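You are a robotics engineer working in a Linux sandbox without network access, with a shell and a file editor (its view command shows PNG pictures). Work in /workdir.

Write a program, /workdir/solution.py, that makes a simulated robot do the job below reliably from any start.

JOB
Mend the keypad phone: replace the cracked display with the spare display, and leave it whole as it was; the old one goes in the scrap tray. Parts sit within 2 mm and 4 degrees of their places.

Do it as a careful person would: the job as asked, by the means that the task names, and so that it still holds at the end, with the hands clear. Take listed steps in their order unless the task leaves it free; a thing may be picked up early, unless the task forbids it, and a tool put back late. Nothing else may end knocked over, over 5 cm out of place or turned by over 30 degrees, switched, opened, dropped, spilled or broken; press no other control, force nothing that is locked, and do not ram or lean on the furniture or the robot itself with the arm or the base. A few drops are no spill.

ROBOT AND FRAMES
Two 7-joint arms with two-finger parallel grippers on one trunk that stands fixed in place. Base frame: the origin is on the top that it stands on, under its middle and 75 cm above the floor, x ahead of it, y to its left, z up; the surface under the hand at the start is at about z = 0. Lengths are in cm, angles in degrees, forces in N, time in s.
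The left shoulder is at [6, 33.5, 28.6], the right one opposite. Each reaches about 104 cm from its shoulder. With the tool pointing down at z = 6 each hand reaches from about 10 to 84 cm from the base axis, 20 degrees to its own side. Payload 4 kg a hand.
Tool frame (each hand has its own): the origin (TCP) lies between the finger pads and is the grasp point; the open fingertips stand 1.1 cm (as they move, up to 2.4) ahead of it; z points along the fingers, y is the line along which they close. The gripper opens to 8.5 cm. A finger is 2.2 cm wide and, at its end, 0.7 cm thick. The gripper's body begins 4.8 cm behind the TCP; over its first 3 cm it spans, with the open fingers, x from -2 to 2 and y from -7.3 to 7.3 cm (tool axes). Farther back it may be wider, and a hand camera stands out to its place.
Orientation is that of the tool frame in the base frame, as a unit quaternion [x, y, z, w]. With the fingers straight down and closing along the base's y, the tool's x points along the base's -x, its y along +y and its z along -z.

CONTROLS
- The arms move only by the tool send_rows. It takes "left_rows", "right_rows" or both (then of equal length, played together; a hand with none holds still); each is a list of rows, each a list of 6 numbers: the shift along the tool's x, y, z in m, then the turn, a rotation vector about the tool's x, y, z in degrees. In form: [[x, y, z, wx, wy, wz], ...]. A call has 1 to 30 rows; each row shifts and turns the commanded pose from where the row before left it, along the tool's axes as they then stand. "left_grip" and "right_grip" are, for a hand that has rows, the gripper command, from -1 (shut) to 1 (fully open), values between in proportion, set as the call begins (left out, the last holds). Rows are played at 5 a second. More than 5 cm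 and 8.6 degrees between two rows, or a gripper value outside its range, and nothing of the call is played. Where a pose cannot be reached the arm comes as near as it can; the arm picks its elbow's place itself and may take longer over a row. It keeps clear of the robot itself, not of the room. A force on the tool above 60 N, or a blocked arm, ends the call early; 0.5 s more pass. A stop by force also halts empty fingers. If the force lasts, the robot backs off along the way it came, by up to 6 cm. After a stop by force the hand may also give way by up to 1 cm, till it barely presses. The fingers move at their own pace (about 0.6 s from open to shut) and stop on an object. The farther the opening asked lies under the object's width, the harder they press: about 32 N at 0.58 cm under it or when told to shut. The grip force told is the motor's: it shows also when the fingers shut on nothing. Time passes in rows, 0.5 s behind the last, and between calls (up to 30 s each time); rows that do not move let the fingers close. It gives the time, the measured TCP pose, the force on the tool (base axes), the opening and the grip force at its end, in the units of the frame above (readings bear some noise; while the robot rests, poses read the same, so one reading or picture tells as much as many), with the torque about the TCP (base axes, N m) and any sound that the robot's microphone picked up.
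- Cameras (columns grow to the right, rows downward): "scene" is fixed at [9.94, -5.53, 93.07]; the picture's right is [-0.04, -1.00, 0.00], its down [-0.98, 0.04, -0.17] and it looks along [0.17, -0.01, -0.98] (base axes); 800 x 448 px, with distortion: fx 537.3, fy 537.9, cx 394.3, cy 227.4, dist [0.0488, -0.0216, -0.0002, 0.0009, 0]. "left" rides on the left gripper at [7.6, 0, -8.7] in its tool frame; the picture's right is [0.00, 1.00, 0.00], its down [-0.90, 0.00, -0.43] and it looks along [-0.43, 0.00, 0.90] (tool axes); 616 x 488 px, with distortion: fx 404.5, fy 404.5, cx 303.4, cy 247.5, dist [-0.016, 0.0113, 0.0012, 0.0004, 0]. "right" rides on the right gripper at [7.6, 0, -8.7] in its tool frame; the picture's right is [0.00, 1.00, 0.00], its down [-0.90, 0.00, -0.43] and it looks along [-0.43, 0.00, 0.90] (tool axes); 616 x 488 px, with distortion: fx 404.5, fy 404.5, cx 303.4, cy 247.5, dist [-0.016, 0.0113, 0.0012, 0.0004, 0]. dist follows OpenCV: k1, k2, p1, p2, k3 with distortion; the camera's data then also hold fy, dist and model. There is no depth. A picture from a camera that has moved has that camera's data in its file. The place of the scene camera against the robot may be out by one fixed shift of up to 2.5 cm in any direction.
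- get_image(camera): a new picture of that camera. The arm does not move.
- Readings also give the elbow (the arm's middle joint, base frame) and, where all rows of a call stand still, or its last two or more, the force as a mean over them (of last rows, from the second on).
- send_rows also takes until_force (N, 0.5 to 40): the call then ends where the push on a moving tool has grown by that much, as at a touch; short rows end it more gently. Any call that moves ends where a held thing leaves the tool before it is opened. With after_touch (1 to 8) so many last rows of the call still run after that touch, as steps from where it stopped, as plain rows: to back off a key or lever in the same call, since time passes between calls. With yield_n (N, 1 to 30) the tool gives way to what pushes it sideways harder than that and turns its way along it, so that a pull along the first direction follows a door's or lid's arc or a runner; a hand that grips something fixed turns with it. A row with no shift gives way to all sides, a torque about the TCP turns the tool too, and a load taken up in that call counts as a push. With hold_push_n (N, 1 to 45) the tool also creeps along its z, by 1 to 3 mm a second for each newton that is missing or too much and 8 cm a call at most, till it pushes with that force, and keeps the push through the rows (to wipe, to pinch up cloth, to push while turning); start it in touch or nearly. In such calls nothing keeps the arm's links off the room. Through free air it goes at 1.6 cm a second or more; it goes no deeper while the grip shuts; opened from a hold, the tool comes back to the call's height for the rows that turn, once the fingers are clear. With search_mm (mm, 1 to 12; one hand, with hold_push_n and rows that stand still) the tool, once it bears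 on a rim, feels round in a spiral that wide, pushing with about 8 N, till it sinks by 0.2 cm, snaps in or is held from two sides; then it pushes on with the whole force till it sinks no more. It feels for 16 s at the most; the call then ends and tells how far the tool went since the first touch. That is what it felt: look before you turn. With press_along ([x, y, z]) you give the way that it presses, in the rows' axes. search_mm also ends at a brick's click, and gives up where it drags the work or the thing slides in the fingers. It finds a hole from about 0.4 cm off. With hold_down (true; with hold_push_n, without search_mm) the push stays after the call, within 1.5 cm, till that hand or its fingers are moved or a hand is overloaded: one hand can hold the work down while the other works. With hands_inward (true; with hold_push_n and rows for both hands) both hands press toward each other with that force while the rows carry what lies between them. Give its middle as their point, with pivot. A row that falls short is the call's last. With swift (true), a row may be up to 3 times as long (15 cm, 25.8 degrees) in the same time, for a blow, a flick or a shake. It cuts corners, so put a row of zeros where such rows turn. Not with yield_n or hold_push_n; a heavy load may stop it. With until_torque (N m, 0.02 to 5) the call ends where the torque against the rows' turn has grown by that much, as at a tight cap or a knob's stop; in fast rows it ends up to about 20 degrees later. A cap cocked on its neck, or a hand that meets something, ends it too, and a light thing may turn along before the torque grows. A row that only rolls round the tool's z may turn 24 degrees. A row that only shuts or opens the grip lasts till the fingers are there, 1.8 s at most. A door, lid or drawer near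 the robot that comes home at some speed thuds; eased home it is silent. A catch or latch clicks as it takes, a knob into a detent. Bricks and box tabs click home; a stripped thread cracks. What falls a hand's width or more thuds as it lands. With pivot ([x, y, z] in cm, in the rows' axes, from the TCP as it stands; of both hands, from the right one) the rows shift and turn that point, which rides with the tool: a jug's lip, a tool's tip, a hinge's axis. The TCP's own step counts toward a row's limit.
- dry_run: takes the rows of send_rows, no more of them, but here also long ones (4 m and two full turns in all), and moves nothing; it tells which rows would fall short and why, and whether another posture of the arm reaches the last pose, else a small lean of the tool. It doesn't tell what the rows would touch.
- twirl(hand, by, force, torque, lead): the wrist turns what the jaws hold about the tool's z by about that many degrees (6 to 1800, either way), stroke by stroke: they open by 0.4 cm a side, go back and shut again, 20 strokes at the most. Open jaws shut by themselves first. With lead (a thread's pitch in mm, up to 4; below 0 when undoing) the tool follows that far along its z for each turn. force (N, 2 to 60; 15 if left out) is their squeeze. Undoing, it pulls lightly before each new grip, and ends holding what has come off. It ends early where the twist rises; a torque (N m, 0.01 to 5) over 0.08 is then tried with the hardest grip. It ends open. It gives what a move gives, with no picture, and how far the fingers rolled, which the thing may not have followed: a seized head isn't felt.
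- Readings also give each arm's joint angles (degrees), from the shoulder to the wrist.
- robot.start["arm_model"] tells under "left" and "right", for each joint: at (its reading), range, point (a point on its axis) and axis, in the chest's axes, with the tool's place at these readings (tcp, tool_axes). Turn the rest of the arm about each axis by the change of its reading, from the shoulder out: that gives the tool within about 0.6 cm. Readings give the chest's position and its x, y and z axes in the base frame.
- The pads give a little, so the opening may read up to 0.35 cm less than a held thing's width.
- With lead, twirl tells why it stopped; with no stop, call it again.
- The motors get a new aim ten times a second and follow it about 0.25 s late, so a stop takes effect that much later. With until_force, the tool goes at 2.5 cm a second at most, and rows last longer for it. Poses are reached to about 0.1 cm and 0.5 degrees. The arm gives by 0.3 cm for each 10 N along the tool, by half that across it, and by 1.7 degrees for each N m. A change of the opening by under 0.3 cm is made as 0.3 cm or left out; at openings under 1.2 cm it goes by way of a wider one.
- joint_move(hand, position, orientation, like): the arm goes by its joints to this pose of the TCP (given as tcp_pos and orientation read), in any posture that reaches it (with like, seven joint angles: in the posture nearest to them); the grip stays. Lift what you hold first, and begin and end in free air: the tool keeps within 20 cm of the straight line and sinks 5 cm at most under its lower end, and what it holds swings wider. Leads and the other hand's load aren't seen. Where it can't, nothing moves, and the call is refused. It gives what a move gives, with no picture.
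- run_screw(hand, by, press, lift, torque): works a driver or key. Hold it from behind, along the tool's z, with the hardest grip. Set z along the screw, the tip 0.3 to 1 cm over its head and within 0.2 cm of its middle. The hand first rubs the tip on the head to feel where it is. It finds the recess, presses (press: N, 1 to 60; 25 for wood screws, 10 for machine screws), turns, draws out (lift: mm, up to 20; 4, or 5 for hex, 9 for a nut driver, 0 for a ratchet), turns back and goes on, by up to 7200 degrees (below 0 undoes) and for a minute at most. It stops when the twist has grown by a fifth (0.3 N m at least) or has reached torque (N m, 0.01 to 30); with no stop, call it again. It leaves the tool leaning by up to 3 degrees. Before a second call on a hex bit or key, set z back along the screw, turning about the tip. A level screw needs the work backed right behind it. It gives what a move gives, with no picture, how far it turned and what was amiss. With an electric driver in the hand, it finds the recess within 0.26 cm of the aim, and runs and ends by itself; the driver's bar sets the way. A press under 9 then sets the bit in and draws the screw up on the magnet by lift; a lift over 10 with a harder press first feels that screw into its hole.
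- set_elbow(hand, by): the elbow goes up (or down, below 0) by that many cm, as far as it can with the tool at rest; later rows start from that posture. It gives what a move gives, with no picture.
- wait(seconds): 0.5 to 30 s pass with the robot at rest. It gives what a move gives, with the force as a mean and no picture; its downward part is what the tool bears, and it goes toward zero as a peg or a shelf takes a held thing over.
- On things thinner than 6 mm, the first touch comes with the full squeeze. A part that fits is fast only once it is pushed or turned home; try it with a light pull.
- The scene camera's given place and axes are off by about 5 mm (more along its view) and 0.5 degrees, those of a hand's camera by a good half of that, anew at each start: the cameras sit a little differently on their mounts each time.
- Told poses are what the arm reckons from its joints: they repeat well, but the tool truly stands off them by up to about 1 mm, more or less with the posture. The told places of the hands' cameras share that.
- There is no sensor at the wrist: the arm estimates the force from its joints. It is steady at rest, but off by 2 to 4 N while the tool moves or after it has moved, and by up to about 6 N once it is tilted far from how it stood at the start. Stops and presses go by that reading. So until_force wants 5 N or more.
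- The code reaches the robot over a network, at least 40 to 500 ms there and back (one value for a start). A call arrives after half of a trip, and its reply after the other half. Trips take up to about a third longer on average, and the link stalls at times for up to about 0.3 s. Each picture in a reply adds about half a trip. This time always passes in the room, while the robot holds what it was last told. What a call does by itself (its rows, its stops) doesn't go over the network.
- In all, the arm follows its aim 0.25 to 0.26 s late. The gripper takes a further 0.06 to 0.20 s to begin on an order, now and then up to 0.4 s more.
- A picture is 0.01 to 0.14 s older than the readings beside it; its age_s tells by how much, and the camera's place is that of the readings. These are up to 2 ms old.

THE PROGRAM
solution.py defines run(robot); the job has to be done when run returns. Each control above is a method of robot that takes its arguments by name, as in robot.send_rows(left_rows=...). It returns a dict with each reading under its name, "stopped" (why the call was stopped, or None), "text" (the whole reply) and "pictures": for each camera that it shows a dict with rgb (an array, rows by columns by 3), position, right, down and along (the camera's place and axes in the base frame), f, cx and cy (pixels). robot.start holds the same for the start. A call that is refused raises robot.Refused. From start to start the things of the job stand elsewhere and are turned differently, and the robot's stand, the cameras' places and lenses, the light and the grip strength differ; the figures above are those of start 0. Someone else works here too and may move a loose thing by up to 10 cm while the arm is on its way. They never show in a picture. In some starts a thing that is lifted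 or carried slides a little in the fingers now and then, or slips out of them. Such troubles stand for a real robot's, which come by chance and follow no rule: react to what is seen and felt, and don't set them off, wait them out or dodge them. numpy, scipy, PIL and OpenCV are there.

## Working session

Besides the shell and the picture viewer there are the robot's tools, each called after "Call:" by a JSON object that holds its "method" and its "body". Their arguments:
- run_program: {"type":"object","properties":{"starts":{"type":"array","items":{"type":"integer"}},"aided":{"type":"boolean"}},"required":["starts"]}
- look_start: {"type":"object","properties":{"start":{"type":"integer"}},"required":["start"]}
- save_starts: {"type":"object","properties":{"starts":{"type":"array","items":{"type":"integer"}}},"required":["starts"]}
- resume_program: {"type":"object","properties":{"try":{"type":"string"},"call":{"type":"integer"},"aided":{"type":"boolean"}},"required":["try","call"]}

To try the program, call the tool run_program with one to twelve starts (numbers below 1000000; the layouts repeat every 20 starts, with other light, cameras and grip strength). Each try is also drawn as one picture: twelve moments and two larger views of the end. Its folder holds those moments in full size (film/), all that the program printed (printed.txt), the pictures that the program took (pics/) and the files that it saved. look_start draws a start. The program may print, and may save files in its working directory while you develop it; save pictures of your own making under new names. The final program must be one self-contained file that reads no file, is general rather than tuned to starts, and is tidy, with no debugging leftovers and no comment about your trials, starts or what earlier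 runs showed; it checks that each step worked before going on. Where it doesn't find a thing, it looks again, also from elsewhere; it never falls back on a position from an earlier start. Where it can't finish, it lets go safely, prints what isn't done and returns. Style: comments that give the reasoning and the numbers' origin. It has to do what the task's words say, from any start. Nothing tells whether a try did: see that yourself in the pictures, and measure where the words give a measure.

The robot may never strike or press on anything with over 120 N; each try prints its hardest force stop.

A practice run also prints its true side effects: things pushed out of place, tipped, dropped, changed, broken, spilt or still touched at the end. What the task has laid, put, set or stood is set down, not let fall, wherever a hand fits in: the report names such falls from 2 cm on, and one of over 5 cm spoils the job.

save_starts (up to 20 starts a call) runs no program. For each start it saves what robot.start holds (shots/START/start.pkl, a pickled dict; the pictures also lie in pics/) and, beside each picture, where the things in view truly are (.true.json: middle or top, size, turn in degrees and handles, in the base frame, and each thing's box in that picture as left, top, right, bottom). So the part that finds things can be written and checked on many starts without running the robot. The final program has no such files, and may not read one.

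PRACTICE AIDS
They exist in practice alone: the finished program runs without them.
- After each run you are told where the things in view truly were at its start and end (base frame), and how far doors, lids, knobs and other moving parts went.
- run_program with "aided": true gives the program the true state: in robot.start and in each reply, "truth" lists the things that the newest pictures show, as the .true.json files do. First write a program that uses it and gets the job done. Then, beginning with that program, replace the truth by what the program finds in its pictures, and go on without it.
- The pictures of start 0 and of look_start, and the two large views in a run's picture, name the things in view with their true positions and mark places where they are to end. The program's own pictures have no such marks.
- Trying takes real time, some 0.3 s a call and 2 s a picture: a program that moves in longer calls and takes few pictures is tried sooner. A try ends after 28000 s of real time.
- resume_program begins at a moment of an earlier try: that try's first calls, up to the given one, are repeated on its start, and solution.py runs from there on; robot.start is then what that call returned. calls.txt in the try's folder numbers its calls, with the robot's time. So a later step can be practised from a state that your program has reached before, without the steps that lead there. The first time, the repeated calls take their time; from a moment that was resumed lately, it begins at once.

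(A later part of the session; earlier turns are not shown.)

```bash
cd /workdir && cat src/f_job.py; cat dev/build.sh dev/ed.py dev/use.py dev/resume.py
```

```text
# ------------------------------------------------------------------ the job

class Part:
    def __init__(self, name, model, seat, width, opening, depth, play, presser=None, accept=None):
        self.name, self.model, self.accept = name, model, accept
        self.held_model = model                     # its looks in the grip
        self.seat = shift(seat[0], 0, seat[1])      # its pose on the board
        self.width, self.opening = width, opening   # where it is gripped, and the opening that goes round it
        self.depth = depth                          # how far under its top the fingertips go
        self.play = play                            # how far to a side it can lie on its seat
        self.presser = presser                      # if it snaps on: the opening that puts a fingertip on each side
        self.pose, self.sure = None, False          # where it was last, and whether it should still be there
        self.seated = True
        self.heights = None                         # of its corners over the seat, as first seen in the phone
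        self.misses = 0                             # failed grips in a row

    def grip(self, along=0.0, deeper=0.0):
        """The tool's pose in the part's frame while it holds it."""
        return shift(along, 0, tip_reach(self.width) - self.depth - deeper) @ DOWN

    def room(self, pose):
        """Its outline at a pose, with half of the gap that a finger needs to either side."""
        return outline(pose, self.model.length / 2 + 0.3, self.model.width / 2 + 0.7)

    def offset(self, pose):
        """For a pose in the phone's frame: its worst corner's sideways miss of the seat, and each corner's height."""
        corners = self.model.corners()[1::2]
        errors = carry(inverse(self.seat) @ pose, corners) - corners
        return abs(errors[:, :2]).max(), errors[:, 2]


CRACKED = 0.03          # cracks cover about a tenth of the broken screen
PROUD = 0.065           # a part on its seat's rim stands 1 mm high, one that has not snapped 1.4 mm
BOARD_HEIGHT = 1.95     # over the table
CARRY, HOVER = 3.3, 4.2     # the phone's keys, the highest things about, are 2.7 high; a fall from here is short
ATTEMPTS = 8
SHOULDER = np.array([6.0, 33.5])
# Points on the table to look at, one after the other, for a thing that is not where it was.
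OUTLOOKS = [(28, 0), (26, 18), (26, -20), (38, 10), (38, -16), (16, 8), (16, -12), (30, 32)]


class Job:
    def __init__(self, robot):
        self.robot, self.hand = robot, Hand(robot, "left")
        # The keypad is held by its keys, just above its thin base; the displays at their very foot,
        # since the rounded fingertips ride over an edge that they overlap by less than 2 mm.
        self.cover = Part("cover", COVER, (0, 0.639), 5.0, 6.0, 0.62, 0.11, presser=4.2)
        self.keypad = Part("keypad", KEYPAD, (-2.606, 0.746), 3.7, 4.7, 0.30, 0.065)
        self.bezel = Part("bezel", BEZEL, (2.696, 0.443), 4.3, 5.1, 0.42, 0.09, presser=3.3)
        self.cracked = Part("cracked display", DISPLAY, (2.68, 0.42), 3.6, 4.15, 0.52, 0.06,
                            accept=lambda view, pose: crack_share(view, pose) > CRACKED)
        self.spare = Part("spare display", DISPLAY, (2.68, 0.42), 3.6, 4.4, 0.46, 0.06,
                          accept=lambda view, pose: crack_share(view, pose) < CRACKED)
        self.spare.seated = False
        self.parts = [self.cover, self.keypad, self.bezel, self.cracked, self.spare]
        self.phone = self.mat = self.tray = None
        self.table = 0.0
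        self.overviews = []     # pictures from high up, to tell bare places by
        self.taken = []         # places that turned out not to be free

    def steps(self):
        yield "find the phone, the mat and the tray", self.get_ready
        for part in (self.cover, self.keypad, self.bezel):
            yield f"take off the {part.name}", lambda part=part: self.take_off(part)
        yield "put the cracked display in the scrap tray", self.scrap
        for part in (self.spare, self.bezel, self.keypad, self.cover):
            yield f"fit the {part.name}", lambda part=part: self.put_in(part)

    # ---- looking

    def overview(self, point, distance):
        """A picture of a point on the table from that far above, or None where the arm can't get there."""
        # The camera is 7.6 short of the TCP and 8.7 over it; at 17 degrees the point shows above the fingers.
        target = shift(min(point[0] + 7.6 - 0.3 * distance, 38), point[1], self.table + distance - 8.7) @ DOWN
        self.hand.rise(self.table + 8)
        if not self.hand.reaches(target):
            return None
        self.hand.go(target, within=1, width=OPEN)
        self.overviews.append(self.hand.look())
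        return self.overviews[-1]

    def seek(self, name, model, near, tops, **options):
        """Look for a thing: round where it was, from two heights, and then all over the table."""
        looks = [] if near is None else [(near[:2, 3], 19, 11), (near[:2, 3], 30, 18)]
        for point, distance, radius in looks + [(point, 32, 20) for point in OUTLOOKS]:
            view = self.overview(point, distance)
            pose = None if view is None else find(view, model, shift(*point, self.table), radius, 180,
                                                  rises=tops, **options)
            if pose is not None and -0.7 < pose[2, 3] - self.table < 5 and tilt_of(pose) < 50:
                return pose
        raise Trouble(f"the {name} is nowhere to be seen")

    def seek_part(self, part):
        # It may lie on the table or the mat, on the ribs or the fixture's plate, or on the phone.
        tops = part.model.height + np.array([0.15, 1.05, 2.1])
        part.pose = self.seek(part.name, part.model, part.pose, tops, accept=part.accept)
        part.sure = True

    def seek_level(self, name, model, near):
        """A big flat thing seen in part can be mistaken, so it gets a second look from right above."""
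        rough = self.seek(name, model, near, [model.height], spread=LEVEL, sight=0.25)
        return levelled(self.seek(name, model, rough, [model.height], spread=LEVEL, sight=0.5))

    def locate(self, part):
        """Bring the open hand over a part and measure where it lies; gives the picture."""
        for _ in range(5):
            if not part.sure:
                self.seek_part(part)
            top = carry(part.pose, part.model.corners())[:, 2].max()
            self.hand.travel(levelled(part.pose) @ part.grip(), max(self.table + HOVER, top + 1), part.opening)
            view = self.hand.look()
            pose = find(view, part.model, part.pose, 2.0, 15, accept=part.accept)
            part.sure = pose is not None
            if part.sure:
                distance, angle = apart(pose, part.pose)
                part.pose = pose
                note("  located", part.name, show(pose), truth=part.name)  #D
                if distance < 0.6 and angle < 5:
                    return view
        raise Trouble(f"the {part.name} can't be made out from close by")

    def watch_load(self):
        """Measure how the held part lies in the fingers now; gives the picture."""
        hand = self.hand
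        view = hand.look()
        pose = find(view, hand.load.held_model, hand.tool @ hand.hold, 0.9, 6)
        if pose is None:
            pose = find(view, hand.load.held_model, hand.tool @ hand.hold, 3.0, 30, rises=(0, -0.8))
        if pose is None:
            raise Trouble(f"the {hand.load.name} can't be made out in the fingers")
        hand.hold, hand.load.pose = inverse(hand.tool) @ pose, pose
        note("  hold", show(hand.load.grip() @ hand.hold), hand.width, truth=hand.load.name)  #D
        return view

    def watch_phone(self, view, part):
        """Measure the phone in the picture that shows a part over it; gives the part's offset from its seat.

        The phone has a few mm of play in its fixture, so only the phone's own features will do."""
        for near, far, right, left in part.model.solids:
            view.hide(carry(part.pose, block((near, far), (right, left), (-part.model.height / 2, 0))))
        under = [other for other in (self.bezel, self.keypad) if other.seated and other is not part]
        model = draw_board(pads=self.keypad not in under)
        for other in under:
            model.add(other.model, other.seat)
        pose = find(view, model, levelled(self.phone), 0.7, 3, LEVEL, sight=0.15)
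        if pose is None:
            raise Trouble(f"the phone can't be made out under the {part.name}")
        self.phone = pose
        note("  on phone", show(inverse(part.seat) @ inverse(pose) @ part.pose), "phone", show(pose))  #D
        return part.offset(inverse(pose) @ part.pose)

    def check_seat(self, part):
        """Look at a part that lies loose; gives its miss of the seat and how far its highest corner stands proud."""
        view = self.locate(part)
        if apart(part.pose, self.phone @ part.seat)[0] > 1:
            return np.inf, np.inf
        miss, heights = self.watch_phone(view, part)
        note("  CHECK", part.name, round(miss, 3), heights - part.heights)  #D
        return miss, (heights - part.heights).max()

    # ---- picking up and setting down

    def pick(self, part):
        """Grip a part that has just been located, and lift it."""
        hand = self.hand
        # Small tilts are the fit's noise.  After a failed grip, try it a little elsewhere.
        pose = part.pose if tilt_of(part.pose) > 3 else levelled(part.pose)
        along, deeper = [(0, 0), (0, 0.07), (-0.2, 0), (0.2, 0.07)][part.misses % 4]
        grip = part.grip(along * part.model.length, deeper)
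        part.misses += 1
        hand.go(pose @ shift(z=part.depth + 0.4) @ grip, step=1.0, within=0.15)
        hand.move(pose @ grip, step=0.12, touch=TOUCH)
        high = -(inverse(pose @ grip) @ hand.tool)[2, 3]
        note("  at grip", show(inverse(pose @ grip) @ hand.tool), bool(hand.stopped), hand.force)  #D
        if high > part.depth - 0.15:
            raise Trouble(f"a finger landed on something beside the {part.name}")
        hand.set_width(part.width - 0.75)       # 0.6 under its width gives the full squeeze
        note("  gripped", hand.width, hand.squeeze, hand.force)  #D
        if not hand.grips(part) or hand.width > part.width + 0.3:
            hand.set_width(part.opening)
            raise Trouble(f"the fingers closed badly on the {part.name}")
        hand.load, hand.hold = part, inverse(hand.tool) @ part.pose
        part.seated, part.misses = False, 0
        if part is self.keypad:
            part.held_model = squeezed(hand.look(), part.model, part.pose)
            note("  stretch", part.held_model.spots[0, :2] / part.model.spots[0, :2], hand.width, hand.squeeze)  #D
        hand.move(shift(z=1.0) @ hand.aim, step=0.25)       # slowly: a snapped part lets go with a jerk
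        hand.rise(self.table + CARRY)
        self.watch_load()

    def fetch(self, part):
        if self.hand.load is not part:
            self.locate(part)
            self.pick(part)

    def release(self):
        part, self.hand.load = self.hand.load, None
        part.pose, part.sure = self.hand.tool @ self.hand.hold, True
        self.hand.set_width(part.opening)

    def lower(self, place):
        """Lower the load till it rests, at a pose; tells whether that was at the height expected."""
        hand = self.hand
        target = place @ inverse(hand.hold)
        touched = hand.move(shift(z=0.5) @ target, step=0.4, touch=TOUCH)
        touched = touched or hand.move(shift(z=-0.6) @ target, step=0.12, touch=TOUCH)
        note("  lowered", touched, show(inverse(place) @ hand.tool @ hand.hold), hand.force)  #D
        return touched and abs(hand.tool[2, 3] - target[2, 3]) < 0.25

    def free_place(self, part):
        """Where a part can wait: on the mat if there is room in reach, or else on the table by the phone."""
        # The ribs take three parts side by side; a short part lies across two ribs.
        rib_x = RIBS[1] if part is self.cover else (RIBS[1] + RIBS[2]) / 2
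        grounds = [self.mat @ shift(rib_x, y, RIB_HEIGHT) for y in (5.2, -6.6, -0.9)]
        grounds += [self.mat @ shift(-5.5, y) for y in (5, 2, -1)]
        on_mat = len(grounds)
        level = shift(*self.phone[:2, 3], self.table) @ turn(z=yaw_of(self.phone))
        grounds += sorted((level @ shift(x, y) for x in range(-16, 9) for y in range(-20, 25)),
                          key=lambda pose: apart(pose, level)[0])
        blocked = [outline(level, 9.5, 4.5), outline(self.tray, 6.5, 6)] + self.taken    # the fixture, the tray
        blocked += [other.room(other.pose) for other in self.parts if other is not part]
        for index, ground in enumerate(grounds):
            place = ground @ shift(z=part.model.height)
            # The upright hand can't come nearer to the shoulder than about 22.
            if (np.linalg.norm(ground[:2, 3] - SHOULDER) > 23.5 and ground[0, 3] > 11
                    and not any(cv2.intersectConvexConvex(part.room(ground), other)[0] > 0 for other in blocked)
                    and (index < on_mat or any(is_bare(view, ground, part.model.length / 2 + 0.5, part.opening / 2 + 0.8)
                                               for view in self.overviews))
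                    and self.hand.reaches(place @ inverse(self.hand.hold))):
                return place
        raise Trouble(f"there is no free place for the {part.name}")

    def stow(self, part):
        hand = self.hand
        place = self.free_place(part)
        hand.travel(place @ inverse(hand.hold), self.table + CARRY)
        self.watch_load()
        hand.travel(place @ inverse(hand.hold), self.table + CARRY)
        if not self.lower(place):
            self.taken.append(outline(place, 1, 1))
            raise Trouble(f"the place for the {part.name} was not free")
        self.release()
        self.locate(part)

    # ---- the steps

    def get_ready(self):
        # The hands start close over the standing leaflet (26.5 high): up first, then back.
        for hand, y in ((Hand(self.robot, "right"), -42), (self.hand, 5)):
            hand.rise(33)
            hand.go(shift(28, y, max(hand.tool[2, 3], 34)) @ DOWN, within=1, width=OPEN)
        self.calibrate()
        self.seek_part(self.cover)
        self.mat = self.seek_level("parts mat", MAT, None)
        self.spare.pose = self.mat @ shift(-5.5, -4.5)      # the mat's stand for a spare part
        self.seek_part(self.spare)
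        self.tray = self.seek_level("scrap tray", TRAY, None)
        self.locate(self.cover)
        self.phone = levelled(self.cover.pose) @ inverse(self.cover.seat)
        self.table = self.phone[2, 3] - BOARD_HEIGHT
        for part in self.parts[1:4]:
            part.pose, part.sure = self.phone @ part.seat, True
        note("mat", show(self.mat), "tray", show(self.tray), "spare", show(self.spare.pose), "table", self.table)  #D

    def calibrate(self):
        """Take the camera's place from the first two pictures that agree on it."""
        mounts = []
        for point in OUTLOOKS:
            view = self.overview(point, 32)
            mount = view and self.hand.seen_mount(view)
            for other in mounts if mount is not None else []:
                if apart(mount, other)[0] < 0.08:
                    self.hand.mount, self.overviews = (mount + other) / 2, []
                    return
            mounts += [] if mount is None else [mount]
        raise Trouble("the fingers can't be made out")

    def take_out(self, part):
        """Lift a part off the phone, noting first how high it sat there."""
        if part.heights is None:
            part.heights = self.watch_phone(self.locate(part), part)[1]
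            self.pick(part)
        self.fetch(part)

    def take_off(self, part):
        self.take_out(part)
        self.stow(part)

    def scrap(self):
        hand, part = self.hand, self.cracked
        if hand.load or not self.in_tray(part):
            self.take_out(part)
            self.spare.heights = part.heights
            for _ in range(4):
                place = shift(*self.tray[:2, 3], self.table + 0.4 + part.model.height) @ turn(z=yaw_of(self.phone))
                hand.travel(place @ inverse(hand.hold), self.table + CARRY)
                tray = find(self.watch_load(), TRAY, self.tray, 11, 90, LEVEL, sight=0.2)
                if tray is None:
                    raise Trouble("the scrap tray is gone")
                shifted, self.tray = apart(tray, self.tray)[0], levelled(tray)
                if shifted < 1:
                    break
            if not self.lower(place):
                raise Trouble("the display did not come to rest on the tray's floor")
            self.release()
        self.locate(part)
        if not self.in_tray(part):
            raise Trouble("the cracked display is not in the tray")

    def in_tray(self, part):
        return part.sure and abs(carry(inverse(self.tray) @ part.pose, part.model.corners())[:, :2]).max() < 5.2

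    def put_in(self, part):
        """Bring a part onto its seat, from wherever it is, and see that it sits as low as at first."""
        miss = proud = np.inf
        if not self.hand.load:
            miss, proud = self.check_seat(part)
        if miss > part.play + 0.04 or proud > (0.3 if part.presser else PROUD):
            if not self.hand.load:
                self.pick(part)
            self.insert(part)
            miss, proud = self.check_seat(part)
        for force in (24, 32) if part.presser else ():
            if miss < part.play + 0.04 and PROUD < proud < 0.3:
                self.press(part, force)
                miss, proud = self.check_seat(part)
        if miss > part.play + 0.04 or proud > PROUD:
            raise Trouble(f"the {part.name} is not down on its seat")
        part.seated = True
        if part is self.keypad:     # it serves as a mark for the cover, wherever in its play it has come to lie
            part.seat = levelled(inverse(self.phone) @ part.pose)

    def insert(self, part):
        """Set the held part into its seat, and let go."""
        hand = self.hand

        def over_seat(height):
            return self.phone @ part.seat @ shift(z=height) @ inverse(hand.hold)

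        hand.travel(over_seat(0), self.table + CARRY)
        self.watch_phone(self.watch_load(), part)
        slid = part.grip() @ hand.hold
        if apart(slid, np.eye(4))[1] > 7 or abs(slid[0, 3]) > 0.25 * part.model.length or abs(slid[2, 3]) > 0.25:
            self.stow(part)
            raise Trouble(f"the {part.name} has slid in the fingers; it needs a new grip")
        for attempt in range(8):
            hand.move(over_seat(0.7), step=0.4, touch=8)
            if attempt == 0:
                self.watch_phone(self.watch_load(), part)
                hand.move(over_seat(0.6), touch=8)
            # On a slow way straight down the arm keeps to its line within about 0.2 mm.
            hand.move(over_seat(-0.6), step=0.1, touch=TOUCH)
            miss, heights = self.watch_phone(self.watch_load(), part)
            note("  TOUCH", part.name, round(miss, 3), heights, bool(hand.stopped))  #D
            # A snap part rests 1.5 mm high; the fingertips may keep a display as far up.
            if miss < 0.8 * part.play + 0.004 * attempt and heights.mean() < 0.27:
                break
        else:
            raise Trouble(f"the {part.name} won't go onto its seat")
        if part.presser:
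            hand.move(shift(z=-1.4) @ hand.aim, step=0.1, touch=24 if part is self.cover else 18)
            note("  pushed", show(inverse(self.phone @ part.seat) @ hand.tool @ hand.hold))  #D
        self.release()

    def press(self, part, force):
        """Press a part home with a fingertip on each of its sides."""
        hand = self.hand
        top = levelled(part.pose) @ shift(z=tip_reach(part.presser)) @ DOWN
        hand.go(shift(z=0.6) @ top, step=1.0, width=part.presser)
        hand.move(shift(z=-2.0) @ top, step=0.1, touch=force)
        note("  pressed", force, show(inverse(self.phone @ part.seat) @ hand.tool @ shift(z=tip_reach(hand.width)) @ DOWN))  #D

    def withdraw(self):
        self.hand.rise(self.table + 8)
        self.hand.go(shift(28, 15, 25) @ DOWN, within=1)


def outline(pose, half_x, half_y):
    corners = [(half_x, half_y, 0), (half_x, -half_y, 0), (-half_x, -half_y, 0), (-half_x, half_y, 0)]
    return carry(pose, corners)[:, :2].astype(np.float32)


def run(robot):
    job = Job(robot)
    for name, step in job.steps():
        for _ in range(ATTEMPTS):
            note("STEP", name)  #D
            try:
                step()
                break
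            except Trouble as trouble:
                print(f"{name}: {trouble}")
        else:
            print("Not done:", name)
            break
    job.withdraw()
#!/bin/bash
cd /workdir
if [ "$1" = final ]; then cat src/[a-z]_*.py | grep -v '#D$' > solution.py; else cat src/[a-z]_*.py dev/dbg.py $1 > solution.py; fi
python3 -m py_compile solution.py && wc -l solution.py
def sub(f,a,b,n=1):
    f={'a':'src/a_head.py','b':'src/b_models.py','c':'src/c_things.py','d':'src/d_view.py','e':'src/e_hand.py','f':'src/f_job.py'}.get(f,f)
    s=open(f).read(); assert a in s,(f,a); open(f,'w').write(s.replace(a,b,n))
def between(f,a,b,new):
    f={'a':'src/a_head.py','b':'src/b_models.py','c':'src/c_things.py','d':'src/d_view.py','e':'src/e_hand.py','f':'src/f_job.py'}.get(f,f)
    s=open(f).read(); i=s.index(a); j=s.index(b,i) if b else len(s); open(f,'w').write(s[:i]+new+s[j:])
import sys,os,pickle,glob
sys.path.insert(0,'/workdir/dev')
for f in sorted(glob.glob('/workdir/src/[a-z]_*.py')): exec(compile(open(f).read(),f,'exec'))
from sh import sheet
np.set_printoptions(precision=3,suppress=True,linewidth=200)
def load(r): return pickle.load(open(glob.glob(f'/workdir/runs/{r}*/shots.pkl')[0],'rb'))
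def tool_of(s):
    T=shift(*s['tcp']); T[:3,:3]=s['R']; return T
def show(T): return np.r_[T[:3,3],angles(T)].round(3)
def overlay(view,items,sc=3,pad=25,crop=True):
    im=cv2.resize(view.picture['rgb'],None,fx=sc,fy=sc,interpolation=cv2.INTER_CUBIC); fr=cv2.resize(view.free,None,fx=sc,fy=sc,interpolation=cv2.INTER_NEAREST)
    im[fr<.5]=(im[fr<.5]*.7+np.array([0,0,70])).astype(np.uint8); allp=[]
    for m,T in items:
        if len(m.edges):
            pl,w,f,c=match_edges(view,m,T,2); px=view.project(carry(T,pl)); miss=(px*w).sum(1)-f
            for p,mm,cc in zip(px,miss,c): cv2.circle(im,tuple(((p+.5)*sc-.5).round().astype(int)),1+(sc>2),(0,255,255) if abs(mm)<.8 and cc>.1 else (255,0,255),-1)
            allp.append(px)
        if len(m.spots):
            px=view.project(carry(T,m.spots[:,:3])); allp.append(px)
            for p in px: cv2.circle(im,tuple(((p+.5)*sc-.5).round().astype(int)),2,(0,0,255),-1)
    if crop and allp:
        a=np.vstack(allp)
        if len(a):
            lo=np.maximum(a.min(0)-pad,0).astype(int)*sc; hi=(a.max(0)+pad).astype(int)*sc; im=im[lo[1]:hi[1],lo[0]:hi[0]]
    return im
LASTF=[]
def note(*a,**k):
    if 'fits' in k: LASTF[:]=k['fits']
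def hide_fingers(v,T,w):
    tip=float(np.interp(w,[0,2,3.6,4.2,5,6,7,8.5],[2.44,2.44,2.32,2.25,2.11,1.92,1.66,1.1])); h=w/2
    for sd in (-1,1):
        v.hide(carry(T,block((-1.15,1.15),(sd*(h-.03),sd*(h+.8)),(tip+.03,tip-3.8))))
        v.hide(carry(T,np.vstack([block((-1.0,1.0),(sd*(h+.3),sd*(h+1.7)),[tip-1]),block((-1.9,1.9),(sd*(h+.3),sd*(h+4)),[tip-6])])))
def rec(r):
    R=pickle.load(open(glob.glob(f'/workdir/runs/{r}*/rec.pkl')[0],'rb')); return R
def rview(e):
    v=View(e['pic'],e['camera']); h,w=v.free.shape
    v.free=np.unpackbits(e['free'])[:h*w].reshape(h,w).astype(np.float32); return v
def model_of(n):
    return globals()[n] if n!='PHONE' else draw_board(True)

def resumed(robot):
    robot.start['pictures']=dict(robot.start.get('pictures') or {},**robot.get_image(camera='left')['pictures'])
    robot=Spy(robot); job=Job(robot); h=job.hand
    job.calibrate()
    return job,h
def finish():
    open('log.txt','w').write('\n'.join(LOG)+'\n')
    for r in REC: r['free']=np.packbits(r['free'])
    pickle.dump(REC,open('rec.pkl','wb'))
```

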